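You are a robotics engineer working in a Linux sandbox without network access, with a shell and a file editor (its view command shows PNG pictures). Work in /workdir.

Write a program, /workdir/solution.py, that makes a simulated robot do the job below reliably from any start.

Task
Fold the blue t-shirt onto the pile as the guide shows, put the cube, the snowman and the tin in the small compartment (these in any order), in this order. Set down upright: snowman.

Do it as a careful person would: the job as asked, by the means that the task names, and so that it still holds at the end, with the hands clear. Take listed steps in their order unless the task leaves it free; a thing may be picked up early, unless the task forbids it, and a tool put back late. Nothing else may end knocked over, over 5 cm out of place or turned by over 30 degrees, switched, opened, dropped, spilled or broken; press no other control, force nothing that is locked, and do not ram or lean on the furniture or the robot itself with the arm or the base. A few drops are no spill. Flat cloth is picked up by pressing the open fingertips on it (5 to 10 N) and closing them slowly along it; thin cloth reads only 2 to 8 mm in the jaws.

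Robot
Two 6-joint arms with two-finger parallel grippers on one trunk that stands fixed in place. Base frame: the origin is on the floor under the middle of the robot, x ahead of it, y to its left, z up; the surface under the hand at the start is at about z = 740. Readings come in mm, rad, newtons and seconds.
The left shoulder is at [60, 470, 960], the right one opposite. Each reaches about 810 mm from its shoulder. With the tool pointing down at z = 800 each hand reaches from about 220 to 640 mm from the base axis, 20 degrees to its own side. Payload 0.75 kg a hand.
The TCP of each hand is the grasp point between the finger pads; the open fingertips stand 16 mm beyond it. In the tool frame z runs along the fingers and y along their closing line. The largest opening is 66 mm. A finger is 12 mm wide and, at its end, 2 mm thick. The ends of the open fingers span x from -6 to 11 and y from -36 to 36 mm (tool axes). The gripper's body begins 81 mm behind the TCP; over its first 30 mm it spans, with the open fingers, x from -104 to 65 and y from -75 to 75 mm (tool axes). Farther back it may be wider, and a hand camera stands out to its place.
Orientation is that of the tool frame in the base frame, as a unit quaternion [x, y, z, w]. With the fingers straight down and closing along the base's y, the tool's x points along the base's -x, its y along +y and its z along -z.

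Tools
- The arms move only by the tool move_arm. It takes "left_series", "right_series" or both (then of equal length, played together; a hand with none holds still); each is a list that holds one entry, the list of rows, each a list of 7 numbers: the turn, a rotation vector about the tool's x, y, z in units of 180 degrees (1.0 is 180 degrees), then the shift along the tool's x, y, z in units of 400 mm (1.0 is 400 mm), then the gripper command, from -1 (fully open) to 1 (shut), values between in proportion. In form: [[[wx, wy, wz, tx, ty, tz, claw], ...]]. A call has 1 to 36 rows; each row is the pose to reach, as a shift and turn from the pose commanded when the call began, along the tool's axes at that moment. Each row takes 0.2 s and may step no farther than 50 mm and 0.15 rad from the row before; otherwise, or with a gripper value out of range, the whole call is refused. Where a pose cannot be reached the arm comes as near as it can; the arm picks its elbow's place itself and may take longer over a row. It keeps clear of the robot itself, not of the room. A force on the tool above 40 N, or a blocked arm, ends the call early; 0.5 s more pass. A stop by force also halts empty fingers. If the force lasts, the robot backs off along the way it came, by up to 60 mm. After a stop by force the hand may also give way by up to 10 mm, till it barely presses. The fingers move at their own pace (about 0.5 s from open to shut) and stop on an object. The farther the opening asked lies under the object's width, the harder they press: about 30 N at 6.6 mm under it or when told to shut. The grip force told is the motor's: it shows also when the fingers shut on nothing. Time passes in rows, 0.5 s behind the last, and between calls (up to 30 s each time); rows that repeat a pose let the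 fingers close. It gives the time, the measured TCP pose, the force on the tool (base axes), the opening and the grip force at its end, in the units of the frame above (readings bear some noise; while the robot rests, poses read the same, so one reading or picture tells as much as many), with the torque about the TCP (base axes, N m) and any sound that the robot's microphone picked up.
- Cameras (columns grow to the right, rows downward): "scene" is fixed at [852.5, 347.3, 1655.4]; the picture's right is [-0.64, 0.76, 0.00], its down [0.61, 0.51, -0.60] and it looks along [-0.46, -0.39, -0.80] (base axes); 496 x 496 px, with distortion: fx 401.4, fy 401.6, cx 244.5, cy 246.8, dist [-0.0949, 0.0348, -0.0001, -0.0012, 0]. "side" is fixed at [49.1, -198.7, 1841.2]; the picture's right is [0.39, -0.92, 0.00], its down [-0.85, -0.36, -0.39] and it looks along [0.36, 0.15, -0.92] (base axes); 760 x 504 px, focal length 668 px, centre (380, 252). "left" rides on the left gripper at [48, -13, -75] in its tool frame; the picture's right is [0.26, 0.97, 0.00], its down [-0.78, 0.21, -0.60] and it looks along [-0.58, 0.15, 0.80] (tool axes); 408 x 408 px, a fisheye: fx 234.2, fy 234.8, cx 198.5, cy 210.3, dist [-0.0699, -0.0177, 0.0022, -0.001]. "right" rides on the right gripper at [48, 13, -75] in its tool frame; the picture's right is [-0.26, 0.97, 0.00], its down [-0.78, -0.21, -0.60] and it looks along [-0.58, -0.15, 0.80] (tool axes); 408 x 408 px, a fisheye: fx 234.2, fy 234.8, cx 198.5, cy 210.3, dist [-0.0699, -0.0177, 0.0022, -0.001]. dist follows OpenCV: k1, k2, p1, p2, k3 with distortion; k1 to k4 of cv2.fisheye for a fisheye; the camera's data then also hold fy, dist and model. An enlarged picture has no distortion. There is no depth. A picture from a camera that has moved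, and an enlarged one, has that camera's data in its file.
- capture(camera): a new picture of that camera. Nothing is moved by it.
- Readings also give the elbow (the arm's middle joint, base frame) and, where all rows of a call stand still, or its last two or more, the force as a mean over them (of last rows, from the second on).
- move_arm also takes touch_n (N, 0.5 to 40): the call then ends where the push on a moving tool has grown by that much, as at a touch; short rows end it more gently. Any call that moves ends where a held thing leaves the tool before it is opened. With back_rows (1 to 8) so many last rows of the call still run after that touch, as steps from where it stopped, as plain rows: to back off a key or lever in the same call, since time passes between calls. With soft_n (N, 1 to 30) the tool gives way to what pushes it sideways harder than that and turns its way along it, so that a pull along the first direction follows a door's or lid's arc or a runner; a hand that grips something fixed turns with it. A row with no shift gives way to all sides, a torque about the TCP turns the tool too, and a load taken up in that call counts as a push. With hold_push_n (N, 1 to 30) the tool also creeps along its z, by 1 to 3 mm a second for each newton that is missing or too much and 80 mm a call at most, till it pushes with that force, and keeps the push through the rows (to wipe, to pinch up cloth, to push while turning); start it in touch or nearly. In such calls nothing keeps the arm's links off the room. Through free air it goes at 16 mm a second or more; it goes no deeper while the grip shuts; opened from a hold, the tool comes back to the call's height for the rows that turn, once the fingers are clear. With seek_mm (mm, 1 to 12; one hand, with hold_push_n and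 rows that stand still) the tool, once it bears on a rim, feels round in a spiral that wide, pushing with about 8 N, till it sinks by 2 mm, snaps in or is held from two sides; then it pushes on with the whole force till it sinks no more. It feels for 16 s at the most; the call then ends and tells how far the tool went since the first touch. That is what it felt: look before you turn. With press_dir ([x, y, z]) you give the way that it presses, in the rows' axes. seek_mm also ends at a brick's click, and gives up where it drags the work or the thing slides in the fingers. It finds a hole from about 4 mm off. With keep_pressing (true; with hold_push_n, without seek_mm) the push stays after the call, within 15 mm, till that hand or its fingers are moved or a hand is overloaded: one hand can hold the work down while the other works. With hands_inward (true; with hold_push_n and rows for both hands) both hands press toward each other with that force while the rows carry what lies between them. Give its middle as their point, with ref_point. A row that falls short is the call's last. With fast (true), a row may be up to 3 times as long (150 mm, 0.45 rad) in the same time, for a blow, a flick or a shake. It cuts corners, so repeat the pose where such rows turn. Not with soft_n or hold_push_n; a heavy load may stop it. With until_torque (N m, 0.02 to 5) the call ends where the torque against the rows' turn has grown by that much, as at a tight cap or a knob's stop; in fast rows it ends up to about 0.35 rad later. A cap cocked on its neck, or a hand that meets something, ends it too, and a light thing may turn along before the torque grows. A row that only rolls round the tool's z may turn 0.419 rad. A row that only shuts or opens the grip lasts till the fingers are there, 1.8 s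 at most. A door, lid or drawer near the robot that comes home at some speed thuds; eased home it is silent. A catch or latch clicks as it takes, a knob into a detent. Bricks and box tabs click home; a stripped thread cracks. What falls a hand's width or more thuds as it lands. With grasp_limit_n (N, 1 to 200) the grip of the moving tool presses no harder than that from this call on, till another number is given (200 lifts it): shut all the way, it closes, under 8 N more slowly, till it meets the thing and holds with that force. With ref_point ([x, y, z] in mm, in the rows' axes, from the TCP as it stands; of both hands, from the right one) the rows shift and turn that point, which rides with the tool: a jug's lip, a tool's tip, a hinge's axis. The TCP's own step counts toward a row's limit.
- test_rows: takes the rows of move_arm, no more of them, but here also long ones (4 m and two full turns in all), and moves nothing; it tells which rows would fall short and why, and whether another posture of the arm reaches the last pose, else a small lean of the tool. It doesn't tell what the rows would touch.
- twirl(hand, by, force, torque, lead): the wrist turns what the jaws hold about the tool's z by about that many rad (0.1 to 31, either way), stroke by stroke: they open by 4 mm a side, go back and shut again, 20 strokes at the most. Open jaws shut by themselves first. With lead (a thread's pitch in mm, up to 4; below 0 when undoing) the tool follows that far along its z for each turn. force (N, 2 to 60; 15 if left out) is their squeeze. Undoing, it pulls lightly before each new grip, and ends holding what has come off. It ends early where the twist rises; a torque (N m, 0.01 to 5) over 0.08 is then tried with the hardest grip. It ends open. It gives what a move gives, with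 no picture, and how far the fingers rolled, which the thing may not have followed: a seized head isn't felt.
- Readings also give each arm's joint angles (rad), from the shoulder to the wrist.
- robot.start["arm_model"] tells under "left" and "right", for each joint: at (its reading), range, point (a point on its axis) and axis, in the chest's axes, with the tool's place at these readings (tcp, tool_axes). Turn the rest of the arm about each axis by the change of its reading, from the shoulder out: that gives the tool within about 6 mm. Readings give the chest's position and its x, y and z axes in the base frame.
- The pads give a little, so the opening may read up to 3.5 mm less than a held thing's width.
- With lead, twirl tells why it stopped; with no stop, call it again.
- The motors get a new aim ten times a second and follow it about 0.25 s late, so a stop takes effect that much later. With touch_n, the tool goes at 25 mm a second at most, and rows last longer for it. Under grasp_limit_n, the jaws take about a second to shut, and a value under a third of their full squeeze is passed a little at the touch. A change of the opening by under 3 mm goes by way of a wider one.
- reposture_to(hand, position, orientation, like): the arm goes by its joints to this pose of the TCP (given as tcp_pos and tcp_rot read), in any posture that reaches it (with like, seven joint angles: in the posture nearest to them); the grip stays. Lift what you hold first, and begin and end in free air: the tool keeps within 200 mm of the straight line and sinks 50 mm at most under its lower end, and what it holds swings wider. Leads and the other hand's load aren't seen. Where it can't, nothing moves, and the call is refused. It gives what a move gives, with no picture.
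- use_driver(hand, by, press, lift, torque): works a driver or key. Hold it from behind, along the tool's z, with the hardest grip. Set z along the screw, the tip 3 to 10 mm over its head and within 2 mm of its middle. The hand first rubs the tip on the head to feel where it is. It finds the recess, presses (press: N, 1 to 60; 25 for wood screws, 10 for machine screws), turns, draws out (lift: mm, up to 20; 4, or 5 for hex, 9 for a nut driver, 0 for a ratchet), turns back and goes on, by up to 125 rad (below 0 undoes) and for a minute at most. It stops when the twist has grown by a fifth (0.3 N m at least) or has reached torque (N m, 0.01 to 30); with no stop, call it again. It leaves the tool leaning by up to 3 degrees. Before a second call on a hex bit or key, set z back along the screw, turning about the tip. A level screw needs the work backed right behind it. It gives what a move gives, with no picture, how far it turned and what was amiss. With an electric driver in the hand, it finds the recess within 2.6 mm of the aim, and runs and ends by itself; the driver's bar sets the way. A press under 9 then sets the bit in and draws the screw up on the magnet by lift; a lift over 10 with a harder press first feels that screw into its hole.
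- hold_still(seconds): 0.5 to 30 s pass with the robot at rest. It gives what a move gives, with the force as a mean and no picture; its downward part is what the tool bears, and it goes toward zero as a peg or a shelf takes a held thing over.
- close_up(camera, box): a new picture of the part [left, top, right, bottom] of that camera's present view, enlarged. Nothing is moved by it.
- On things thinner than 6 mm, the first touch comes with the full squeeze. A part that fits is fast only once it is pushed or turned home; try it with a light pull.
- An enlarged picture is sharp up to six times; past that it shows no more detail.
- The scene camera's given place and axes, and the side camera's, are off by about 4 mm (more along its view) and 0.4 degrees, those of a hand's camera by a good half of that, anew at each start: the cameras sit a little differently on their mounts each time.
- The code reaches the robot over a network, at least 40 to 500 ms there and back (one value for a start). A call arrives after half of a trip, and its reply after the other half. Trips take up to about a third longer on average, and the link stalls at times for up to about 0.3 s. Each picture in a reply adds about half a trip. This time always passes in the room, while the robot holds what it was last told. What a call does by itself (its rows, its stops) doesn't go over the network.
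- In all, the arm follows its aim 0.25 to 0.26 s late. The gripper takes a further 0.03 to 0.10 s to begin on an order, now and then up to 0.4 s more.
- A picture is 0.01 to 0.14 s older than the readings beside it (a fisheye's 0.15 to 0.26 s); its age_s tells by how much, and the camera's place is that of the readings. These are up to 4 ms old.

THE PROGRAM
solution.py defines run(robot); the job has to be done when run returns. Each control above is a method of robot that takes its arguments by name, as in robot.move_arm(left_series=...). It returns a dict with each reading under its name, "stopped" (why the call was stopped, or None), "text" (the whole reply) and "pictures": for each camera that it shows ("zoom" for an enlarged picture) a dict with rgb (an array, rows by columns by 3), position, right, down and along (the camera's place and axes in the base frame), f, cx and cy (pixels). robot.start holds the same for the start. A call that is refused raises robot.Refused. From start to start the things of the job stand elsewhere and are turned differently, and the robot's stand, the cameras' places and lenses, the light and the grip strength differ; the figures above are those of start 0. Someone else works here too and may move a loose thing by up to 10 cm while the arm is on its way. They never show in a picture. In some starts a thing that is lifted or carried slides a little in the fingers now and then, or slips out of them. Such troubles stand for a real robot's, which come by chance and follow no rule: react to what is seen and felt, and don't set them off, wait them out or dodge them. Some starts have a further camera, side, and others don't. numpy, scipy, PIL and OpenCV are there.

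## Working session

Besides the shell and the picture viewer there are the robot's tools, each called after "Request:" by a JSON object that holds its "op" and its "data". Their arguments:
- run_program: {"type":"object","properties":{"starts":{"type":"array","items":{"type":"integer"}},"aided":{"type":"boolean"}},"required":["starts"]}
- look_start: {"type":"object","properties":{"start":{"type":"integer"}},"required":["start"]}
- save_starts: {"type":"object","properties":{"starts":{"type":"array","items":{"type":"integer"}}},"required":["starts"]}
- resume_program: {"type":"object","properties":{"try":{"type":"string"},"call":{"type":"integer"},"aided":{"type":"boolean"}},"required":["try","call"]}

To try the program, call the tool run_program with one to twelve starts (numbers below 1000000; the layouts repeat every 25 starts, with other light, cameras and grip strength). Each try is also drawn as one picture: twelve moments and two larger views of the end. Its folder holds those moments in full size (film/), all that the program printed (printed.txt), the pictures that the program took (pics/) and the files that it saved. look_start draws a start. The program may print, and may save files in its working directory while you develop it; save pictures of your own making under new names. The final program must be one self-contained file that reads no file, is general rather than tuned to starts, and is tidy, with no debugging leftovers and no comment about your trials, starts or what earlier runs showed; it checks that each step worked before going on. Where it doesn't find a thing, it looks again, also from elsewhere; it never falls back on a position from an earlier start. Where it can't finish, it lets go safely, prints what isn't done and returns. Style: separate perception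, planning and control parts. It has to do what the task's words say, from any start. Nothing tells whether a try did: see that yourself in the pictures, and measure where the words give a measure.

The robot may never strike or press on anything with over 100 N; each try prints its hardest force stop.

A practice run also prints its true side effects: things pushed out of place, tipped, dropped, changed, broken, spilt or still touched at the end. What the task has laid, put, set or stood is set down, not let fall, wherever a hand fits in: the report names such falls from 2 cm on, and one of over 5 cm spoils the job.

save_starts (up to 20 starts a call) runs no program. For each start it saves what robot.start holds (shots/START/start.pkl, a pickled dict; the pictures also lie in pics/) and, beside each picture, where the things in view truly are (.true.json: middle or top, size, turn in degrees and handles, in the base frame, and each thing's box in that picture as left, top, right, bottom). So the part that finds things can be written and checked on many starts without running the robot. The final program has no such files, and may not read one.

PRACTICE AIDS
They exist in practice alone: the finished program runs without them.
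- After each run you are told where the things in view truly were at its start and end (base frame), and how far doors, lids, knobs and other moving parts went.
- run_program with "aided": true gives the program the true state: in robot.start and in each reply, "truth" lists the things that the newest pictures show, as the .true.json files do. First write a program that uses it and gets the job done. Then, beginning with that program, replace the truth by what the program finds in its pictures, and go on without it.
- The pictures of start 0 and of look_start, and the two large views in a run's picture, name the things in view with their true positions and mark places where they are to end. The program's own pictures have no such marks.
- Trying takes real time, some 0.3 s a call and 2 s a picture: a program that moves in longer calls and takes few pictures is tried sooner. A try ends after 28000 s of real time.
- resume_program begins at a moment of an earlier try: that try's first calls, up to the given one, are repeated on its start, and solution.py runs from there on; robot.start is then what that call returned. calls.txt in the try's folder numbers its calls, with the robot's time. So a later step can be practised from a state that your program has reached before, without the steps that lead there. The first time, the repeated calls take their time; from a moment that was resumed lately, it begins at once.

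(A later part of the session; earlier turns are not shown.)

Request:
{"op": "run_program", "data": {"starts": [150,151,152,153,154,155,156,157,158,159,160,161], "aided": false}}

```text
start 150: the program ran to its end; ended at 679 s after 378 calls; force stops 0; side effects: none; picture: runs/030_start150/film.png
truly, at the start (base frame, mm): blue baby t-shirt middle [438.0, 39.0, 760.0], its own corners (two of the hem, then the upper outer ends) [[389.0, 40.0, 741.0], [419.0, 50.0, 742.0], [369.0, 41.0, 743.0], [488.0, 2.0, 741.0]], the middle of its top edge [416.0, 105.0, 742.0], 28% lying open; cube middle [342.0, 300.0, 758.0], turned 49.0 degrees; small compartment top [565.0, -412.0, 744.0], turned -108.0 degrees; snowman middle [516.0, 292.0, 771.0], turned -76.0 degrees; tin middle [523.0, 126.0, 752.0], turned 71.0 degrees; folded teal baby t-shirt middle [409.0, -367.0, 774.0], turned -106.0 degrees; folded red baby t-shirt middle [417.0, -374.0, 754.0], turned -109.0 degrees; brown gift hamper middle [456.0, -377.0, 752.0], turned -108.0 degrees; folding guide middle [718.0, 18.0, 873.0], turned -76.0 degrees
truly, at the end (base frame, mm): blue baby t-shirt middle [398.0, -375.0, 795.0], its own corners (two of the hem, then the upper outer ends) [[480.0, -351.0, 793.0], [438.0, -439.0, 794.0], [428.0, -352.0, 793.0], [403.0, -393.0, 789.0]], the middle of its top edge [479.0, -408.0, 786.0], 31% lying open; cube middle [572.0, -420.0, 762.0], turned -107.0 degrees; small compartment top [563.0, -417.0, 744.0], turned -107.0 degrees; snowman middle [547.0, -481.0, 775.0], turned 104.0 degrees; tin middle [581.0, -350.0, 756.0], turned -139.0 degrees; folded teal baby t-shirt middle [406.0, -377.0, 774.0], turned -106.0 degrees; folded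 red baby t-shirt middle [415.0, -383.0, 754.0], turned -109.0 degrees; brown gift hamper middle [454.0, -383.0, 752.0], turned -107.0 degrees
Done.

start 151: the program ran to its end; ended at 2793 s after 1292 calls; force stops 0; side effects: none; picture: runs/030_start151/film.png
truly, at the start (base frame, mm): blue baby t-shirt middle [435.0, -105.0, 760.0], its own corners (two of the hem, then the upper outer ends) [[400.0, -70.0, 741.0], [429.0, -84.0, 742.0], [386.0, -56.0, 743.0], [447.0, -166.0, 741.0]], the middle of its top edge [464.0, -41.0, 742.0], 29% lying open; cube middle [404.0, 295.0, 758.0], turned 91.0 degrees; small compartment top [601.0, -447.0, 744.0], turned -116.0 degrees; snowman middle [294.0, 238.0, 771.0], turned -119.0 degrees; tin middle [444.0, 97.0, 752.0], turned 144.0 degrees; folded teal baby t-shirt middle [453.0, -381.0, 774.0], turned -114.0 degrees; folded red baby t-shirt middle [461.0, -384.0, 754.0], turned -117.0 degrees; brown gift hamper middle [499.0, -397.0, 752.0], turned -116.0 degrees
truly, at the end (base frame, mm): blue baby t-shirt middle [434.0, -386.0, 796.0], its own corners (two of the hem, then the upper outer ends) [[512.0, -390.0, 790.0], [459.0, -444.0, 794.0], [479.0, -367.0, 808.0], [439.0, -367.0, 789.0]], the middle of its top edge [513.0, -432.0, 786.0], 29% lying open; cube middle [598.0, -461.0, 762.0], turned -115.0 degrees; small compartment top [595.0, -454.0, 744.0], turned -116.0 degrees; snowman middle [565.0, -517.0, 775.0], turned 78.0 degrees; tin middle [623.0, -394.0, 756.0], turned -11.0 degrees; folded teal baby t-shirt middle [443.0, -388.0, 774.0], turned -113.0 degrees; folded red baby t-shirt middle [451.0, -392.0, 754.0], turned -116.0 degrees; brown gift hamper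 middle [492.0, -404.0, 752.0], turned -116.0 degrees
Done.

start 152: the program ran to its end; ended at 634 s after 397 calls; force stops 0; side effects: none; picture: runs/030_start152/film.png
truly, at the start (base frame, mm): blue baby t-shirt middle [510.0, -116.0, 760.0], its own corners (two of the hem, then the upper outer ends) [[462.0, -107.0, 741.0], [494.0, -102.0, 742.0], [442.0, -103.0, 743.0], [554.0, -160.0, 741.0]], the middle of its top edge [499.0, -47.0, 742.0], 28% lying open; cube middle [433.0, 159.0, 758.0], turned 166.0 degrees; small compartment top [606.0, -390.0, 744.0], turned -88.0 degrees; snowman middle [462.0, 319.0, 771.0], turned 121.0 degrees; tin middle [561.0, 71.0, 752.0], turned 70.0 degrees
truly, at the end (base frame, mm): blue baby t-shirt middle [437.0, -406.0, 796.0], its own corners (two of the hem, then the upper outer ends) [[508.0, -360.0, 797.0], [483.0, -441.0, 789.0], [470.0, -375.0, 797.0], [445.0, -409.0, 788.0]], the middle of its top edge [525.0, -411.0, 786.0], 30% lying open; cube middle [609.0, -393.0, 762.0], turned 0.0 degrees; small compartment top [604.0, -396.0, 744.0], turned -88.0 degrees; snowman middle [585.0, -472.0, 775.0], turned -40.0 degrees; tin middle [597.0, -326.0, 756.0], turned -56.0 degrees; folded teal baby t-shirt middle [441.0, -409.0, 774.0], turned -87.0 degrees; folded red baby t-shirt middle [450.0, -404.0, 754.0], turned -90.0 degrees; brown gift hamper middle [490.0, -400.0, 752.0], turned -88.0 degrees
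Done.

start 153: the program ran to its end; ended at 1584 s after 790 calls; force stops 0; side effects: none; picture: runs/030_start153/film.png
truly, at the start (base frame, mm): blue baby t-shirt middle [404.0, -33.0, 760.0], its own corners (two of the hem, then the upper outer ends) [[361.0, -9.0, 741.0], [392.0, -14.0, 742.0], [343.0, 1.0, 743.0], [432.0, -88.0, 741.0]], the middle of its top edge [414.0, 36.0, 742.0], 28% lying open; cube middle [402.0, 265.0, 758.0], turned 93.0 degrees; small compartment top [555.0, -360.0, 744.0], turned -85.0 degrees; snowman middle [401.0, 355.0, 771.0], turned 91.0 degrees; tin middle [314.0, 231.0, 752.0], turned 147.0 degrees; folded teal baby t-shirt middle [394.0, -378.0, 774.0], turned -84.0 degrees; folded red baby t-shirt middle [403.0, -371.0, 754.0], turned -87.0 degrees
truly, at the end (base frame, mm): blue baby t-shirt middle [383.0, -382.0, 796.0], its own corners (two of the hem, then the upper outer ends) [[454.0, -339.0, 794.0], [436.0, -422.0, 789.0], [415.0, -343.0, 805.0], [373.0, -362.0, 789.0]], the middle of its top edge [473.0, -388.0, 786.0], 29% lying open; cube middle [557.0, -356.0, 762.0], turned -83.0 degrees; small compartment top [552.0, -357.0, 744.0], turned -85.0 degrees; snowman middle [558.0, -416.0, 775.0], turned -66.0 degrees; tin middle [545.0, -292.0, 756.0], turned 92.0 degrees; folded teal baby t-shirt middle [389.0, -377.0, 774.0], turned -85.0 degrees; folded red baby t-shirt middle [399.0, -370.0, 754.0], turned -87.0 degrees; brown gift hamper middle [438.0, -367.0, 752.0], turned -85.0 degrees
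Done.

start 154: the program ran to its end; ended at 654 s after 390 calls; force stops 0; side effects: none; picture: runs/030_start154/film.png
truly, at the start (base frame, mm): blue baby t-shirt middle [531.0, -68.0, 760.0], its own corners (two of the hem, then the upper outer ends) [[494.0, -35.0, 741.0], [524.0, -48.0, 742.0], [480.0, -22.0, 743.0], [545.0, -129.0, 741.0]], the middle of its top edge [557.0, -4.0, 742.0], 28% lying open; cube middle [463.0, 177.0, 758.0], turned -109.0 degrees; small compartment top [596.0, -361.0, 744.0], turned -82.0 degrees; snowman middle [352.0, 106.0, 771.0], turned -91.0 degrees; tin middle [580.0, 320.0, 752.0], turned -5.0 degrees; folded teal baby t-shirt middle [436.0, -388.0, 774.0], turned -81.0 degrees; folded red baby t-shirt middle [445.0, -378.0, 754.0], turned -83.0 degrees
truly, at the end (base frame, mm): blue baby t-shirt middle [423.0, -387.0, 794.0], its own corners (two of the hem, then the upper outer ends) [[475.0, -328.0, 798.0], [501.0, -428.0, 794.0], [416.0, -374.0, 796.0], [429.0, -385.0, 789.0]], the middle of its top edge [514.0, -365.0, 787.0], 32% lying open; cube middle [603.0, -370.0, 762.0], turned 99.0 degrees; small compartment top [597.0, -362.0, 744.0], turned -81.0 degrees; snowman middle [608.0, -429.0, 775.0], turned 144.0 degrees; tin middle [590.0, -305.0, 756.0], turned -162.0 degrees; folded teal baby t-shirt middle [437.0, -400.0, 774.0], turned -82.0 degrees; folded red baby t-shirt middle [446.0, -387.0, 754.0], turned -83.0 degrees; brown gift hamper middle [484.0, -381.0, 752.0], turned -81.0 degrees
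Done.

start 155: the program ran to its end; ended at 1364 s after 704 calls; force stops 0; side effects: none; picture: runs/030_start155/film.png
truly, at the start (base frame, mm): blue baby t-shirt middle [485.0, -51.0, 760.0], its own corners (two of the hem, then the upper outer ends) [[440.0, -30.0, 741.0], [472.0, -34.0, 742.0], [422.0, -22.0, 743.0], [516.0, -105.0, 741.0]], the middle of its top edge [491.0, 18.0, 742.0], 28% lying open; cube middle [298.0, 136.0, 758.0], turned 11.0 degrees; small compartment top [580.0, -380.0, 744.0], turned -80.0 degrees; snowman middle [566.0, 354.0, 771.0], turned 39.0 degrees; tin middle [531.0, 209.0, 752.0], turned -26.0 degrees
truly, at the end (base frame, mm): blue baby t-shirt middle [406.0, -411.0, 796.0], its own corners (two of the hem, then the upper outer ends) [[472.0, -373.0, 797.0], [472.0, -453.0, 790.0], [428.0, -382.0, 801.0], [383.0, -406.0, 791.0]], the middle of its top edge [493.0, -400.0, 786.0], 29% lying open; cube middle [582.0, -381.0, 762.0], turned -80.0 degrees; small compartment top [575.0, -378.0, 744.0], turned -80.0 degrees; snowman middle [587.0, -443.0, 775.0], turned -110.0 degrees; tin middle [560.0, -314.0, 756.0], turned 170.0 degrees; folded teal baby t-shirt middle [416.0, -415.0, 774.0], turned -80.0 degrees; folded red baby t-shirt middle [425.0, -403.0, 754.0], turned -83.0 degrees; brown gift hamper middle [463.0, -398.0, 752.0], turned -80.0 degrees
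Done.

start 156: the program ran to its end; ended at 2096 s after 1162 calls; force stops 0; side effects: none; picture: runs/030_start156/film.png
truly, at the start (base frame, mm): blue baby t-shirt middle [514.0, -40.0, 760.0], its own corners (two of the hem, then the upper outer ends) [[465.0, -35.0, 741.0], [496.0, -28.0, 742.0], [445.0, -32.0, 743.0], [560.0, -81.0, 741.0]], the middle of its top edge [498.0, 28.0, 742.0], 28% lying open; cube middle [564.0, 110.0, 758.0], turned 4.0 degrees; small compartment top [580.0, -464.0, 744.0], turned -86.0 degrees; snowman middle [416.0, 139.0, 771.0], turned -87.0 degrees; tin middle [500.0, 186.0, 752.0], turned -116.0 degrees; folded teal baby t-shirt middle [418.0, -481.0, 774.0], turned -85.0 degrees; folded red baby t-shirt middle [428.0, -474.0, 754.0], turned -87.0 degrees; brown gift hamper middle [466.0, -473.0, 752.0], turned -86.0 degrees
truly, at the end (base frame, mm): blue baby t-shirt middle [412.0, -490.0, 797.0], its own corners (two of the hem, then the upper outer ends) [[464.0, -468.0, 790.0], [475.0, -528.0, 790.0], [434.0, -465.0, 798.0], [423.0, -494.0, 789.0]], the middle of its top edge [501.0, -496.0, 786.0], 28% lying open; cube middle [586.0, -462.0, 762.0], turned -175.0 degrees; small compartment top [582.0, -458.0, 744.0], turned -86.0 degrees; snowman middle [589.0, -523.0, 775.0], turned 140.0 degrees; tin middle [580.0, -397.0, 756.0], turned 103.0 degrees; folded teal baby t-shirt middle [422.0, -487.0, 774.0], turned -89.0 degrees; folded red baby t-shirt middle [430.0, -479.0, 754.0], turned -90.0 degrees; brown gift hamper middle [468.0, -466.0, 752.0], turned -86.0 degrees
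Done.

start 157: the program ran to its end; ended at 655 s after 395 calls; force stops 0; side effects: none; picture: runs/030_start157/film.png
truly, at the start (base frame, mm): blue baby t-shirt middle [577.0, -95.0, 760.0], its own corners (two of the hem, then the upper outer ends) [[539.0, -64.0, 741.0], [569.0, -75.0, 742.0], [524.0, -50.0, 743.0], [594.0, -155.0, 741.0]], the middle of its top edge [601.0, -30.0, 742.0], 28% lying open; cube middle [657.0, 213.0, 758.0], turned 25.0 degrees; small compartment top [617.0, -369.0, 744.0], turned -70.0 degrees; snowman middle [512.0, 175.0, 771.0], turned -138.0 degrees; tin middle [431.0, 134.0, 752.0], turned 32.0 degrees; folded teal baby t-shirt middle [467.0, -430.0, 774.0], turned -68.0 degrees; folded red baby t-shirt middle [473.0, -418.0, 754.0], turned -71.0 degrees
truly, at the end (base frame, mm): blue baby t-shirt middle [457.0, -432.0, 795.0], its own corners (two of the hem, then the upper outer ends) [[521.0, -364.0, 791.0], [525.0, -468.0, 789.0], [446.0, -413.0, 793.0], [473.0, -443.0, 789.0]], the middle of its top edge [548.0, -403.0, 786.0], 30% lying open; cube middle [622.0, -370.0, 762.0], turned -68.0 degrees; small compartment top [618.0, -369.0, 744.0], turned -70.0 degrees; snowman middle [642.0, -427.0, 775.0], turned 100.0 degrees; tin middle [592.0, -310.0, 756.0], turned -49.0 degrees; folded teal baby t-shirt middle [468.0, -432.0, 774.0], turned -69.0 degrees; folded red baby t-shirt middle [474.0, -420.0, 754.0], turned -71.0 degrees; brown gift hamper middle [511.0, -409.0, 752.0], turned -70.0 degrees
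Done.

start 158: the program ran to its end; ended at 782 s after 461 calls; force stops 0; side effects: none; picture: runs/030_start158/film.png
truly, at the start (base frame, mm): blue baby t-shirt middle [637.0, -142.0, 760.0], its own corners (two of the hem, then the upper outer ends) [[592.0, -122.0, 741.0], [623.0, -125.0, 742.0], [573.0, -114.0, 743.0], [669.0, -195.0, 741.0]], the middle of its top edge [641.0, -73.0, 742.0], 28% lying open; cube middle [547.0, 265.0, 758.0], turned 72.0 degrees; small compartment top [657.0, -464.0, 744.0], turned -86.0 degrees; snowman middle [501.0, 137.0, 771.0], turned -139.0 degrees; tin middle [619.0, 44.0, 752.0], turned 60.0 degrees
truly, at the end (base frame, mm): blue baby t-shirt middle [487.0, -482.0, 796.0], its own corners (two of the hem, then the upper outer ends) [[544.0, -452.0, 790.0], [524.0, -527.0, 786.0], [510.0, -453.0, 797.0], [521.0, -496.0, 790.0]], the middle of its top edge [569.0, -478.0, 786.0], 29% lying open; cube middle [659.0, -469.0, 762.0], turned -86.0 degrees; small compartment top [656.0, -461.0, 744.0], turned -86.0 degrees; snowman middle [658.0, -529.0, 775.0], turned 78.0 degrees; tin middle [656.0, -399.0, 756.0], turned -80.0 degrees; folded teal baby t-shirt middle [494.0, -478.0, 774.0], turned -84.0 degrees; folded red baby t-shirt middle [504.0, -471.0, 754.0], turned -87.0 degrees; brown gift hamper middle [542.0, -470.0, 752.0], turned -86.0 degrees
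Done.

start 159: the program ran to its end; ended at 1588 s after 870 calls; force stops 0; side effects: none; picture: runs/030_start159/film.png
truly, at the start (base frame, mm): blue baby t-shirt middle [491.0, -120.0, 760.0], its own corners (two of the hem, then the upper outer ends) [[442.0, -114.0, 741.0], [473.0, -108.0, 742.0], [422.0, -110.0, 743.0], [536.0, -163.0, 741.0]], the middle of its top edge [476.0, -52.0, 742.0], 28% lying open; cube middle [445.0, 156.0, 758.0], turned -149.0 degrees; small compartment top [546.0, -454.0, 744.0], turned -88.0 degrees; snowman middle [395.0, 307.0, 771.0], turned 127.0 degrees; tin middle [602.0, 177.0, 752.0], turned -142.0 degrees; folded teal baby t-shirt middle [384.0, -465.0, 774.0], turned -87.0 degrees; folded red baby t-shirt middle [393.0, -460.0, 754.0], turned -89.0 degrees; brown gift hamper middle [432.0, -458.0, 752.0], turned -88.0 degrees
truly, at the end (base frame, mm): blue baby t-shirt middle [368.0, -467.0, 797.0], its own corners (two of the hem, then the upper outer ends) [[382.0, -382.0, 785.0], [432.0, -487.0, 795.0], [390.0, -433.0, 808.0], [383.0, -480.0, 789.0]], the middle of its top edge [450.0, -471.0, 787.0], 26% lying open; cube middle [547.0, -455.0, 762.0], turned 92.0 degrees; small compartment top [544.0, -448.0, 744.0], turned -88.0 degrees; snowman middle [544.0, -519.0, 775.0], turned -21.0 degrees; tin middle [542.0, -391.0, 756.0], turned 66.0 degrees; folded teal baby t-shirt middle [382.0, -462.0, 774.0], turned -87.0 degrees; folded red baby t-shirt middle [391.0, -457.0, 754.0], turned -89.0 degrees; brown gift hamper middle [430.0, -453.0, 752.0], turned -88.0 degrees
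Done.

start 160: the program ran to its end; ended at 3088 s after 1441 calls; force stops 0; side effects: none; picture: runs/030_start160/film.png
truly, at the start (base frame, mm): blue baby t-shirt middle [427.0, -124.0, 760.0], its own corners (two of the hem, then the upper outer ends) [[386.0, -97.0, 741.0], [417.0, -105.0, 742.0], [370.0, -86.0, 743.0], [450.0, -182.0, 741.0]], the middle of its top edge [444.0, -57.0, 742.0], 28% lying open; cube middle [530.0, 238.0, 758.0], turned 173.0 degrees; small compartment top [573.0, -389.0, 744.0], turned -94.0 degrees; snowman middle [594.0, 25.0, 771.0], turned -3.0 degrees; tin middle [321.0, 318.0, 752.0], turned -135.0 degrees; folded teal baby t-shirt middle [411.0, -383.0, 774.0], turned -93.0 degrees; folded red baby t-shirt middle [419.0, -383.0, 754.0], turned -95.0 degrees; brown gift hamper middle [459.0, -381.0, 752.0], turned -94.0 degrees
truly, at the end (base frame, mm): blue baby t-shirt middle [387.0, -389.0, 794.0], its own corners (two of the hem, then the upper outer ends) [[471.0, -350.0, 796.0], [444.0, -445.0, 786.0], [366.0, -420.0, 789.0], [406.0, -397.0, 797.0]], the middle of its top edge [484.0, -403.0, 786.0], 33% lying open; cube middle [573.0, -396.0, 762.0], turned -3.0 degrees; small compartment top [570.0, -392.0, 744.0], turned -93.0 degrees; snowman middle [565.0, -459.0, 775.0], turned 176.0 degrees; tin middle [571.0, -332.0, 756.0], turned 73.0 degrees; folded teal baby t-shirt middle [408.0, -392.0, 774.0], turned -93.0 degrees; folded red baby t-shirt middle [416.0, -391.0, 754.0], turned -96.0 degrees; brown gift hamper middle [456.0, -385.0, 752.0], turned -93.0 degrees
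Not done: the t-shirt: it is not square

start 161: the program ran to its end; ended at 2524 s after 1462 calls; force stops 0; side effects: none; picture: runs/030_start161/film.png
truly, at the start (base frame, mm): blue baby t-shirt middle [391.0, -52.0, 760.0], its own corners (two of the hem, then the upper outer ends) [[342.0, -50.0, 741.0], [373.0, -41.0, 742.0], [322.0, -49.0, 743.0], [441.0, -90.0, 741.0]], the middle of its top edge [370.0, 14.0, 742.0], 28% lying open; cube middle [342.0, 268.0, 758.0], turned -87.0 degrees; small compartment top [624.0, -281.0, 744.0], turned -86.0 degrees; snowman middle [344.0, 182.0, 771.0], turned -175.0 degrees; tin middle [524.0, 141.0, 752.0], turned 18.0 degrees; folded teal baby t-shirt middle [462.0, -298.0, 774.0], turned -84.0 degrees; folded red baby t-shirt middle [472.0, -291.0, 754.0], turned -87.0 degrees; brown gift hamper middle [510.0, -289.0, 752.0], turned -86.0 degrees
truly, at the end (base frame, mm): blue baby t-shirt middle [397.0, 5.0, 746.0], its own corners (two of the hem, then the upper outer ends) [[432.0, 73.0, 750.0], [356.0, 212.0, 744.0], [571.0, 61.0, 741.0], [343.0, -177.0, 749.0]], the middle of its top edge [469.0, -120.0, 742.0], 71% lying open; cube middle [332.0, 390.0, 758.0], turned -107.0 degrees; small compartment top [623.0, -284.0, 744.0], turned -86.0 degrees; snowman middle [456.0, 387.0, 771.0], turned -142.0 degrees; tin middle [572.0, 386.0, 752.0], turned 38.0 degrees; folded teal baby t-shirt middle [463.0, -301.0, 774.0], turned -84.0 degrees; folded red baby t-shirt middle [472.0, -294.0, 754.0], turned -87.0 degrees; brown gift hamper middle [510.0, -292.0, 752.0], turned -86.0 degrees
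Stopped: the t-shirt could not be folded onto the pile
Not done: the t-shirt: it is not on the pile
Not done: the tin is not seen in the small compartment
Not done: the cube is not seen in the small compartment
Not done: the snowman is not seen in the small compartment
```

```bash
cd /workdir; for s in 150 151 152 153 154 155 156 157 158 159 160 161; do echo "== $s"; ls -la --time-style=full-iso runs/030_start$s/printed.txt | awk '{print $7}'; cat runs/030_start$s/printed.txt | head -20; done; ls runs/030_start161 runs/030_start161/pics | head -40
```

```text
== 150
12:02:43.729828164
Done.
== 151
15:07:00.402232276
Done.
== 152
12:08:52.009841624
Done.
== 153
13:37:45.114036545
Done.
== 154
12:02:32.997827772
Done.
== 155
13:07:28.973970166
Done.
== 156
14:22:52.332002633
Done.
== 157
12:05:37.333834509
Done.
== 158
12:16:32.541858456
Done.
== 159
13:39:29.259597198
Done.
== 160
15:29:07.227528321
Not done: the t-shirt: it is not square
== 161
15:13:42.351195018
Stopped: the t-shirt could not be folded onto the pile
Not done: the t-shirt: it is not on the pile
Not done: the tin is not seen in the small compartment
Not done: the cube is not seen in the small compartment
Not done: the snowman is not seen in the small compartment
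runs/030_start161:
calls.txt
film
film.png
pics
printed.txt
solution.py

runs/030_start161/pics:
000_left.json
000_left.png
000_right.json
000_right.png
000_scene.json
000_scene.png
000_side.json
000_side.png
003_zoom.json
003_zoom.png
004_zoom.json
004_zoom.png
005_zoom.json
005_zoom.png
006_zoom.json
006_zoom.png
007_zoom.json
007_zoom.png
008_zoom.json
008_zoom.png
009_zoom.json
009_zoom.png
010_zoom.json
010_zoom.png
011_zoom.json
011_zoom.png
012_zoom.json
012_zoom.png
013_zoom.json
013_zoom.png
014_zoom.json
```

```bash
cd /workdir && cat src/h_job.py
```

```text
# ======================================================================================================================
# The job
# ======================================================================================================================

class Job:
    """The steps of the job, each followed by a look at what it has done."""

    WORK_LEFT, WORK_RIGHT = 290.0, -245.0
    FLAT = ((326, 3800), (324, 3000), (322, 1500))  # least length and sleeve area; less is asked as the rounds go on
    TOLERANCES = (16, 19, 22, 22, 22)  # for the shirt on the pile, at each try

    def __init__(self, rig):
        self.rig, self.sight = rig, None
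        self.home, self.faults, self.loaded = None, None, []
        self.rounds_left, self.leader, self.missed_corners = 40, "left", 0

    def survey(self):
        map_table(self.rig)
        for hand in HANDS:
            calibrate(self.rig, hand)
            stand_by(self.rig, hand)
        self.sight = Sight(self.rig)
        self.sight.see_shirt()
        self.sight.see_hamper((self.sight.middle[0] + 30, -380.0, None))
        self.sight.search(KINDS)

    def attempt(self, step, *arguments, tries=3):
        """Tries a step again, with free hands, as long as it runs into trouble."""
        for left in range(tries - 1, -1, -1):
            try:
                return step(*arguments)
            except SETBACKS:
                self.free_hands()
                if not left:
                    raise

    def free_hands(self):
        """Lets go of everything and lifts the hands. Cloth that hangs from them is first drawn out on the table."""
        arms = self.rig.arms
        holding = [hand for hand, arm in arms.items() if arm.least_gap == CLOTH_GAP and arm.position[2] > TABLE + 30]
        with contextlib.suppress(*SETBACKS):
            release(self.rig, [hand for hand in HANDS if hand not in holding])
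            if holding:
                self.lay_down(holding)
        with contextlib.suppress(*SETBACKS):
            release(self.rig, holding)

    def lay_down(self, hands):
        if len(hands) == 1:
            stand_by(self.rig, OTHER[hands[0]])
            places = [(0, -70, 980), (-10, 20, 830), (-20, 130, 760)]
        else:
            places = [(30, 110, 900), (-70, 110, 765)]
        self.rig.glide(**{hand: [(at(self.sight.middle + (x, SIDE[hand] * y), z), -SIDE[hand] * 55)
                                 for x, y, z in places] for hand in hands})

    # Making room

    def clear_table(self):
        """Moves the small things and the hamper aside, as far as they are where the shirt is to be spread."""
        sight, shoulder = self.sight, self.rig.arms["left"].chain.shoulder[:2]
        for kind in sorted(KINDS, key=lambda kind: norm(sight.things[kind].xy - shoulder)):
            self.attempt(self.park, kind, tries=4)
        self.attempt(self.make_hamper_room)

    def park(self, kind):
        if self.see_standing(kind).xy[1] > self.WORK_LEFT:
            return
        spots, thing = self.free_spots(kind), self.see_standing(kind)
        self.move_thing(kind, Transfer(self.rig.arms["left"].chain, thing, spots, self.sight.obstacles(kind)))

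    def free_spots(self, kind):
        sight = self.sight
        grid = Grid((sight.edge + 6, 680), (280, 660), 2.0)
        pictures = look_down(self.rig, np.array([sight.middle[0], 460.0]), 240, 420, ("left",))[0]
        spots = parking_spots(self.rig.arms["left"].chain, sight.things[kind], table_top(*grid.view(pictures, TABLE)),
                              grid, sight.obstacles(kind), sight.edge + 55)
        if not spots:
            raise Trouble(f"there is no free place for the {kind.name}")
        return spots

    def see_standing(self, kind):
        """Finds a thing and, if it has fallen over, stands it up. It may first have to be laid another way round."""
        thing = self.sight.see_thing(kind)
        for _ in range(5):
            if not thing.fallen:
                return thing
            task = self.rig.arms["left"].chain, thing, self.free_spots(kind), self.sight.obstacles(kind)
            plan = Transfer(*task, min(thing.kind.tilt, Transfer.MOST_PITCH - Transfer.LEAST_PITCH))
            self.move_thing(kind, plan if plan.cost < 100 else Transfer(*task))
            thing = self.sight.things[kind]
        raise Trouble(f"the {kind.name} does not come to stand")

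    def move_thing(self, kind, plan):
        pick_up(self.rig, plan, self.sight.still_there)
        set_down(self.rig, plan)
        plan.thing.xy, plan.thing.floor = plan.goal[:2], plan.goal[2]
        thing = self.sight.see_closely([kind], plan.goal[:2], plan.goal[2])
        if not thing or thing.fallen and not plan.thing.fallen:
            raise Trouble(f"the {kind.name} does not stand where it was set down")

    def make_hamper_room(self):
        hamper = self.sight.see_hamper()
        intrusion = hamper.world(*Hamper.rim(20.0)[0].T)[:, 1].max() - self.WORK_RIGHT
        if intrusion > 0:
            self.move_hamper([(max(hamper.origin[0], 425.0), hamper.origin[1] - intrusion - 25, hamper.angle)])

    def move_hamper(self, poses):
        """Slides the hamper on from where it was just seen, and checks that it got there."""
        hamper = self.sight.hamper
        self.home = self.home or (*hamper.origin, hamper.angle)
        slide_hamper(self.rig, hamper, poses)
        hamper = self.sight.see_hamper(poses[-1])
        if norm(hamper.origin - poses[-1][:2]) > 20 or abs(wrap(hamper.angle - poses[-1][2])) > 10:
            raise Trouble("the hamper did not follow the hand")

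    def turn_hamper(self, goal, lane):
        """Takes the hamper to a pose; it is turned round on the way, with its middle no farther left than `lane`."""
        hamper = self.sight.see_hamper()
        angle, poses = hamper.angle, [goal]
        if abs(angle - goal[2]) > 45:
            place = max(405.0, self.sight.edge + 150), min(hamper.origin[1], goal[1], lane)
            poses = [(*place, angle), (*place, goal[2]), (goal[0], place[1], goal[2]), goal]
        self.move_hamper(poses)

    # Spreading the shirt

    def spread(self):
        """Works the shirt till it lies flat, face down, with its hem toward the robot."""
        tried = []
        while True:
            shirt = self.sight.see_shirt()
            hem = len(shirt.points) > SPREAD_AREA and shirt.square_end((222, 278), range(360))
            sleeves = min(len(shirt.sleeve(side)) for side in (1, -1)) if hem else 0
            least_length, least_sleeve = self.FLAT[min(len(tried) // 5, 2)]
            flat = hem and shirt.length > least_length and sleeves > least_sleeve
            if flat and abs(wrap(shirt.frame.angle)) < 15 and not shirt.print_shows:
                return shirt
            if self.rounds_left <= 0:
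                raise Trouble("the t-shirt does not come to lie flat")
            self.rounds_left -= 1
            halved = sleeves > 700 and abs(wrap(shirt.frame.angle)) > 140
            name, step, grips = self.way_to_spread(shirt, halved, tried)
            tried.append(name)
            try:
                step(grips)
            except SETBACKS:
                self.free_hands()

    def way_to_spread(self, shirt, halved, tried):
        """The most promising way that the hands can reach. Ways that lead round in a circle are left out."""
        ways, hamper = [], self.sight.hamper
        if len(tried) < 4 or {"cuff", "far cuff", "corner"} & set(tried[-4:]):
            if halved:
                ways.append(("folded shoulders", self.lay_by_shoulders, folded_shoulder_grips(shirt)))
            if len(shirt.points) > SPREAD_AREA and not shirt.print_shows:
                ways.append(("shoulders", self.lay_by_shoulders, open_shoulder_grips(shirt)))
                if not tried or "shoulders" not in tried[-1]:
                    ways.append(("sleeves", self.lay_by_sleeves, sleeve_grips(shirt)))
        cuffs = cuff_grips(shirt, halved, hamper)
        ways += [("cuff", self.lay_by_corner, {hand: grip}) for hand, grip in cuffs]
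        ways += [("far cuff", self.hand_over, {OTHER[hand]: grip}) for hand, grip in cuffs]
        ways = [way for way in ways if way[2] and tried[-2:] != [way[0]] * 2]
        hand = OTHER[self.leader]
        tips = tip_grips(shirt, hand, hamper)[:3]
        tips = tips[::-1] if self.missed_corners % 4 > 1 else tips
        for way in ways + [("corner", self.lay_by_corner, {hand: grip}) for grip in tips]:
            if orient_grips(self.rig.arms, way[2], self.rig.guide) < 250:
                return way
        choices = [{hand: grip} for hand in HANDS for grip in tip_grips(shirt, hand, hamper)]
        return "far corner", self.hand_over, min(choices, key=lambda c: orient_grips(self.rig.arms, c, self.rig.guide))

    def take_corner(self, grips):
        """One hand takes a corner of the shirt while the other stands by. Gives that hand."""
        hand, = grips
        stand_by(self.rig, OTHER[hand])
        self.missed_corners += 1
        pinch(self.rig, grips, 45, 2)
        self.missed_corners = 0
        return hand

    def drag(self, hand, way):
        """Lifts a corner and takes it through places and yaws, given as for the right hand, with x from `near` on."""
        arm, mirror = self.rig.arms[hand], -SIDE[hand]
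        way = [((self.sight.near + x, mirror * y, z), mirror * yaw) for x, y, z, yaw in way]
        self.rig.glide(**{hand: [(arm.position + 90 * UP, yaw_of(arm.rotation))] + way})

    def hand_over(self, grips):
        """One hand drags a corner across the table and lays it down, and the other goes on with that corner."""
        hand = self.take_corner(grips)
        self.drag(hand, [(150, -170, 1130, 40), (130, -190, 1020, 40), (90, -20, 860, 55), (80, 100, 752, 60)])
        place = self.rig.arms[hand].position[:2] - (0, SIDE[hand] * 25)
        let_go(self.rig, {hand: 80 * UP})
        shirt = self.sight.see_shirt()
        corner = min((tip for tip, _ in shirt.tips()), key=lambda tip: norm(tip - place))
        self.lay_by_corner({OTHER[hand]: hanging_grip(shirt, corner)})

    def drag_out(self, hand, twist):
        """A hand hangs the shirt and drags it to its own side, so that the other sleeve trails. Gives that end."""
        stand_by(self.rig, OTHER[hand])
        way = [(150, 0, 1050, 50), (130, 130, 1190, 60), (130, 170, 1080, 60), (150, 50, 1030, 55),
               (150, -230, 950, 35)]
        self.drag(hand, np.add(way, (0, 0, 0, twist)))
        centre = np.array([self.sight.near + 150, -SIDE[hand] * 40])
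        return Shirt(Grid.around(centre, 170), look_down(self.rig, centre, 170, 330, (OTHER[hand],)))

    def lay_by_corner(self, grips):
        """One hand drags the shirt out by a corner, and the other takes the end that trails."""
        hand = self.leader = self.take_corner(grips)
        for twist in (0, -50):
            shirt = self.drag_out(hand, twist)
            corner, is_cuff = trailing_corner(shirt, -SIDE[hand])
            if is_cuff:
                break
        self.lay_by_sleeves({OTHER[hand]: corner_grip(shirt, corner)}, twist)

    def lay_by_sleeves(self, grips, twist=0.0):
        """Hangs the shirt by both sleeves and lays it toward the robot. The shoulders come to lie over the body."""
        rig, near = self.rig, self.sight.near
        pinch(rig, grips, tries=2)
        span, ways = min(norm(rig.arms["left"].position - rig.arms["right"].position) + 30, 290), {}
        for hand, arm in rig.arms.items():
            rise, yaw = (60, 60) if hand in grips else (40, 60 + twist)
            ways[hand] = [(arm.position + rise * UP, yaw_of(arm.rotation)),
                          ((near + 270, SIDE[hand] * span / 2, 1040), -SIDE[hand] * yaw)]
        rig.glide(lean=15, **ways)
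        span = stretch(rig, 430)
        rig.glide(lean=15, **abreast(rig, [(near + 320, 0, 990), (near + 180, 0, 830), (near + 50, 0, 756)], span))
        let_go(rig, {hand: np.array([0, SIDE[hand] * 15, 60]) for hand in HANDS}, 35)

    def lay_by_shoulders(self, grips):
        """Hangs the shirt by its shoulders and lays it away from the robot, hem first."""
        rig, near = self.rig, self.sight.near
        pinch(rig, grips, tries=2)
        span = np.clip(norm(rig.arms["left"].position - rig.arms["right"].position), 225, 265)
        rig.glide(**{hand: [(arm.position + 50 * UP, yaw_of(arm.rotation))]
                     + [((near + x, SIDE[hand] * span / 2, z), -SIDE[hand] * 72) for x, z in ((100, 1000), (5, 1100))]
                     for hand, arm in rig.arms.items()})
        span = stretch(rig, 315, 6)
        stations = [(near - 25, 0, 1060), (near + 60, 0, 1000), (near + 190, 0, 830), (near + 280, 0, 750)]
        rig.glide(**abreast(rig, stations, span))
        lay_off(rig, {hand: direction(0) for hand in HANDS}, 28)

    # Folding it

    def see_in_frame(self, shirt):
        """Looks at the shirt again, in the frame that it had when it lay flat."""
        now = self.sight.see_shirt()
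        now.set_frame(shirt.frame)
        now.width = shirt.width
        return now

    def fold_side(self, shirt, hand, line):
        """Folds the side next to a hand in, by its cuff and, if that does not follow, by the corner of its hem."""
        side = SIDE[hand]
        for _ in range(5):
            if len(shirt.sleeve(side)) > 300:
                grip, plan = cuff_grip(shirt, side), cuff_fold_steps
            elif (side * shirt.v[shirt.u < 70]).max() > line + 20:
                grip, plan = hem_grip(shirt, side), hem_fold_steps
            else:
                return shirt
            self.fold_in(shirt, hand, grip, plan, line)
            shirt = self.see_in_frame(shirt)
        raise Trouble("a side of the t-shirt does not stay folded in")

    def fold_in(self, shirt, hand, grip, plan, line):
        try:
            pinch(self.rig, {hand: grip}, tries=2)
            take_over(self.rig, {hand: plan(self.rig.arms[hand], shirt, grip, SIDE[hand], line)})
            lay_off(self.rig, {hand: -SIDE[hand] * shirt.frame.across}, 32)
        except SETBACKS:
            self.free_hands()

    def fold(self):
        """Spreads the shirt, folds its sides in and then its length. Gives the packet and where its hem's sides are."""
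        shirt = self.fold_side(self.spread(), "left", FOLD_LINE)
        shirt = self.fold_side(shirt, "right", matching_fold_line(shirt, SIDE["left"]))
        hem = self.fold_length(shirt)
        return self.see_packet(shirt.frame), hem

    def fold_length(self, shirt):
        for _ in range(3):
            if not 120 < shirt.centre_on_sides(15, 280) < 180 or shirt.u.max() < 300:
                break
            shirt.length = shirt.u.max()
            grips, hem = collar_grips(shirt), shirt.frame.world(32, shirt.across(32))
            try:
                pinch(self.rig, grips, tries=2)
                take_over(self.rig, length_fold_steps(self.rig.arms, shirt, grips))
                lay_off(self.rig, {hand: -shirt.frame.along for hand in HANDS}, 36)
                return hem
            except SETBACKS:
                self.free_hands()
                shirt = self.see_in_frame(shirt)
                if shirt.u.max() < 230:
                    return hem
        raise Trouble("the t-shirt does not lie folded to the pile's size")

    def see_packet(self, frame):
        packet = self.sight.see_shirt(TABLE + 10)
        packet.set_frame(frame)
        packet.centre_on_sides(packet.u.min() + 25, packet.u.max() - 45)
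        if not (150 < np.ptp(packet.u) < 205 and 135 < np.ptp(packet.v) < 195):
            raise Trouble("the t-shirt does not lie folded to the pile's size")
        return packet

    # Laying it on the pile

    def stack(self, tolerance):
        """Folds the shirt, brings the hamper beside it, lays the shirt on the pile and tells if it lies well there."""
        sight = self.sight
        self.clear_table()
        self.attempt(self.take_back)
        packet, hem = self.fold()
        right_edge = packet.points[:, 1].min()
        self.attempt(self.turn_hamper, (max(372.0, sight.edge + 50), right_edge - 145, 180.0), right_edge - 215)
        self.attempt(self.carry, packet.frame, hem, sight.measure_pile(), tries=2)
        self.attempt(self.pat, tries=2)
        sight.see_hamper()
        shirt = sight.stacked_shirt()
        if shirt is None:
            raise Trouble("the t-shirt did not come to lie on the pile")
        self.faults = shirt.faults(sight.pile, self.TOLERANCES[-1])
        return not shirt.faults(sight.pile, tolerance)

    def carry(self, frame, hem, pile):
        rig, sight = self.rig, self.sight
        carry = Carry(self.see_packet(frame), hem, sight.edge)
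        pinch(rig, carry.grips, 40, 2)
        take_over(rig, carry.steps(rig.arms, pile))
        sight.stacked, sight.shirt = True, None
        draw_out(rig, {hand: -SIDE[hand] * pile.across for hand in HANDS}, 46, 0.85 * carry.opening)

    def pat(self):
        stand_by(self.rig, "left")
        first, *steps = pat_steps(self.rig.arms["right"], self.sight.pile)
        self.rig.travel(right=first)
        self.rig.move(right=steps)

    def take_back(self):
        """If the shirt is on the pile, the right hand lifts it off and lays it on the table."""
        rig, sight = self.rig, self.sight
        self.faults, shirt = None, sight.stacked_shirt()
        if shirt is None:
            return
        grip = take_back_grip(shirt, sight.pile)
        pinch(rig, dict(right=grip), 45, 2)
        yaw, goal = yaw_of(grip.rotation), sight.middle + (0, 80)
        rig.glide(right=[(at(grip.point, 940), yaw), (at(grip.point + (0, 60), 1090), yaw), (at(goal, 1070), 50),
                         (at(goal - (40, 110), 790), 40)])
        let_go(rig, dict(right=80 * UP))
        sight.stacked, self.leader = False, "left"
        sight.see_hamper()
        if sight.stacked_shirt():
            raise Trouble("the t-shirt does not come off the pile")

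    # Filling the small compartment

    def load(self, kind):
        sight = self.sight
        spot = compartment_spot(sight.see_hamper(), kind)
        thing = self.see_standing(kind)
        self.move_thing(kind, Transfer(self.rig.arms["left"].chain, thing, [spot], sight.obstacles(kind)))
        self.loaded.append(kind)

    def check_compartment(self, hand):
        """Keeps as loaded the things that this hand's camera sees standing in the small compartment."""
        sight = self.sight
        for kind in list(self.loaded):
            thing = sight.see_closely([kind], compartment_spot(sight.hamper, kind)[0][:2], Hamper.FLOOR, hand)
            if not thing or thing.fallen or not sight.hamper.in_compartment(thing.xy):
                self.loaded.remove(kind)

    def fill(self):
        self.attempt(self.turn_hamper, (max(425.0, self.sight.edge + 165), 0.0, 180.0), 0.0, tries=4)
        for _ in range(2):
            for kind in KINDS:
                if kind not in self.loaded:
                    self.attempt(self.load, kind, tries=4)
            self.check_compartment("left")
            if len(self.loaded) == len(KINDS):
                return

    # All of it

    def do(self):
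        self.attempt(self.survey, tries=2)
        for tolerance in self.TOLERANCES:
            try:
                if self.stack(tolerance) or self.rounds_left < 10:
                    break
            except SETBACKS:
                self.free_hands()
        if self.faults is None:
            raise Trouble("the t-shirt could not be folded onto the pile")
        self.fill()

    def tidy_up(self):
        """Slides the hamper back to where it stood, and takes the hands away."""
        self.free_hands()
        if self.home is not None:
            self.attempt(self.turn_hamper, self.home, -250.0, tries=4)
            self.home = None
            self.check_compartment("right")
        for hand in HANDS:
            stand_by(self.rig, hand)

    def left_undone(self):
        shirt = ["it is not on the pile"] if self.faults is None else self.faults
        return ([f"the t-shirt: {fault}" for fault in shirt]
                + [f"the {kind.name} is not seen in the small compartment" for kind in KINDS if kind not in self.loaded]
                + ["the hamper is not back in its place"] * (self.home is not None))


def run(robot):
    job = Job(Rig(robot))
    for part in (job.do, job.tidy_up):
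        try:
            part()
        except SETBACKS as trouble:
            print(f"Stopped: {trouble}")
    print("\n".join(f"Not done: {item}" for item in job.left_undone()) or "Done.")
```

```bash
cd /workdir && ls runs/030_start150/film | head -20; python - <<'E'
from PIL import Image
print(Image.open('runs/030_start150/film.png').size)
import glob
for f in sorted(glob.glob('runs/030_start150/film/*')): print(f, Image.open(f).size)
E
for s in 151 160 161 156; do ls runs/030_start$s/pics/*.png | wc -l; done; head -30 runs/030_start161/calls.txt | cut -c1-200; cat dev/y_common.py
```

```text
00_0s.png
01_21s.png
02_56s.png
03_81s.png
04_119s.png
05_153s.png
06_217s.png
07_272s.png
08_382s.png
09_479s.png
10_626s.png
11_679s.png
(1280, 1000)
runs/030_start150/film/00_0s.png (640, 400)
runs/030_start150/film/01_21s.png (640, 400)
runs/030_start150/film/02_56s.png (640, 400)
runs/030_start150/film/03_81s.png (640, 400)
runs/030_start150/film/04_119s.png (640, 400)
runs/030_start150/film/05_153s.png (640, 400)
runs/030_start150/film/06_217s.png (640, 400)
runs/030_start150/film/07_272s.png (640, 400)
runs/030_start150/film/08_382s.png (640, 400)
runs/030_start150/film/09_479s.png (640, 400)
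runs/030_start150/film/10_626s.png (640, 400)
runs/030_start150/film/11_679s.png (640, 400)
325
370
362
302
1 1.8 s reposture_to
2 3.7 s reposture_to
3 3.9 s close_up
4 3.9 s close_up
5 4.0 s close_up
6 4.1 s close_up
7 4.2 s close_up
8 4.3 s close_up
9 4.4 s close_up
10 4.5 s close_up
11 4.5 s close_up
12 4.6 s close_up
13 4.7 s close_up
14 4.8 s close_up
15 4.9 s close_up
16 5.0 s close_up
17 5.0 s close_up
18 5.1 s close_up
19 8.1 s reposture_to
20 9.3 s move_arm
21 10.4 s hold_still
22 10.4 s capture
23 14.3 s move_arm
24 15.3 s hold_still
25 15.4 s capture
26 19.4 s move_arm
27 20.5 s hold_still
28 20.5 s capture
29 23.3 s move_arm
30 24.4 s hold_still
# dev harness for the Job
def hook(owner,name,after=None,before=None):
    f=owner[name] if isinstance(owner,dict) else getattr(owner,name)
    def g(*a,**k):
        if before: before(*a,**k)
        try: r=f(*a,**k)
        except Exception as e:
            if not getattr(e,'noted',0): 
                e.noted=1; note(f'!! {name}:',repr(e)[:200]); S['bad']=S.get('bad',0)+1
                if S['bad']>S.get('most',5) or S.get('tops',0)>S.get('most_tops',13): raise RuntimeError('too many troubles')
            raise
        if after: after(r,*a,**k)
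        return r
    if isinstance(owner,dict): owner[name]=g
    else: setattr(owner,name,g)
G=globals(); S=dict(n=0)
def pics(V): return [[dict(p.__dict__) for p in v] for v in V]
def tag(name): S['n']+=1; S['tag']=f"{S['n']:02d}{name}"; return S['tag']
def looked(V,rig,centre,radius,height=420.,hands=HANDS,tiles=2):
    if S.get('tops',0)>S.get('most_tops',14) or time.time()-T0>S.get('cap',2500): raise RuntimeError('too many rounds')
    S['V']=V; S['look']=(np.array(centre),radius,height,hands); S['k']=S.get('k',0)+1
    keep(f"look{S['k']:03d}",dict(V=pics(V),look=S['look'],things=dict(rig.robot.things),offset=rig.arms['left'].calibration.x[9:12]))
hook(G,'look_down',looked)
def flat_view(name,z,V=None,c=None,rad=None):
    g=Grid.around(S['look'][0] if c is None else c,rad or S['look'][1],1.0); save(name,bright(g.view((V or S['V'])[-1],z)[0]))
def shirt_seen(s,sight,z=TABLE+4):
    S['tops']=S.get('tops',0)+1; name=f"top{S['tops']-1}"; flat_view(name,z); log(sight.rig,f"{name} look{S['k']} area={len(s.points)} "+truth_shirt(sight.rig))
hook(Sight,'see_shirt',shirt_seen)
hook(Sight,'__init__',lambda r,s,rig: note('edge',s.edge,'near',r0(s.near),'guide',r0([*rig.guide.origin,rig.guide.angle]),'offset',r0(rig.arms['left'].calibration.x[9:12])))
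def tr(rig,name):
    t=rig.robot.things.get(name); return t and (r0(t['centre']),t.get('yaw'),t.get('tilt'))
hook(Sight,'see_hamper',lambda H,s,*a,**k: log(s.rig,f"hamper look{S['k']} {r0([*H.origin,H.angle])} c={H.contrast:.2f} true={tr(s.rig,'brown gift hamper')}"))
hook(Sight,'best_sighting',lambda t,s,kind,p,c,r,*a,**k: t.score>0.3 and note(f"  {kind.name} look{S['k']} r={r:.0f} {r0([*t.xy,t.angle])} s={t.score:.2f} true={tr(s.rig,kind.name)}"))
hook(G,'pinch',lambda r,rig,grips,*a,**k: log(rig,'pinch '+' '.join(f"yaw{yaw_of(g.rotation):.0f}/lean{lean_of(g.rotation):.0f}" for g in grips.values()),*grips))
hook(G,'stretch',lambda r,rig,*a: log(rig,f'stretch {r:.0f}'))
hook(G,'pick_up',lambda r,rig,p,s: log(rig,f'picked {p.thing.kind.name}','left'),lambda rig,p,s: note(f"plan swing{p.swing} tilt{p.thing.kind.tilt} {p.thing.kind.name} cost={p.cost:.0f} lean={lean_of(p.take[1]):.0f} yaw={yaw_of(p.take[1]):.0f}->{yaw_of(p.put[1]):.0f} goal={r0(p.goal)}"))
hook(G,'set_down',lambda r,rig,p: log(rig,'set'))
hook(G,'slide_hamper',lambda r,rig,H,poses: log(rig,f'slid {r0(poses[-1])}'))
hook(G,'trailing_corner',lambda r,s,side: note('trailing',r0(r[0]),r[1]))
def dragged(s,job,hand,twist): S['drags']=S.get('drags',0)+1; flat_view(f"drag{S['drags']-1}",745)
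hook(Job,'drag_out',dragged)
hook(Shirt,'square_end',lambda r,s,*a: note('hem',r and (r0([*s.frame.origin,s.frame.angle,s.width,s.length]),[len(s.sleeve(i)) for i in (1,-1)],s.print_shows)))
for n_ in ('hand_over','lay_by_corner','lay_by_sleeves','lay_by_shoulders','fold','see_packet','park','load','turn_hamper','move_hamper','free_hands'): hook(Job,n_,before=(lambda n_: lambda job,*a: log(job.rig,n_))(n_))
hook(Job,'way_to_spread',lambda r,*a: note('way:',r[0],*[h[0] for h in r[2]]))
hook(Job,'fold_in',before=lambda job,s,hand,g,plan,line: note('fold_in',hand,plan.__name__,r1(line),'hem side',r0((SIDE[hand]*s.v[s.u<70]).max())))
hook(Job,'see_packet',lambda p,job,f: note('packet',r0([np.ptp(p.u),np.ptp(p.v)])))
hook(G,'collar_grips',lambda r,s: note('strip',[r0(np.diff(s.across(u)))[0] for u in (10,40,80,120,160,200,240,280)],r0(s.length)))
hook(Rig,'play')
def main(robot,body):
    rig=begin(robot); job=Job(rig)
    try: body(job)
    except Exception: note(traceback.format_exc())
    log(rig,'end')
```

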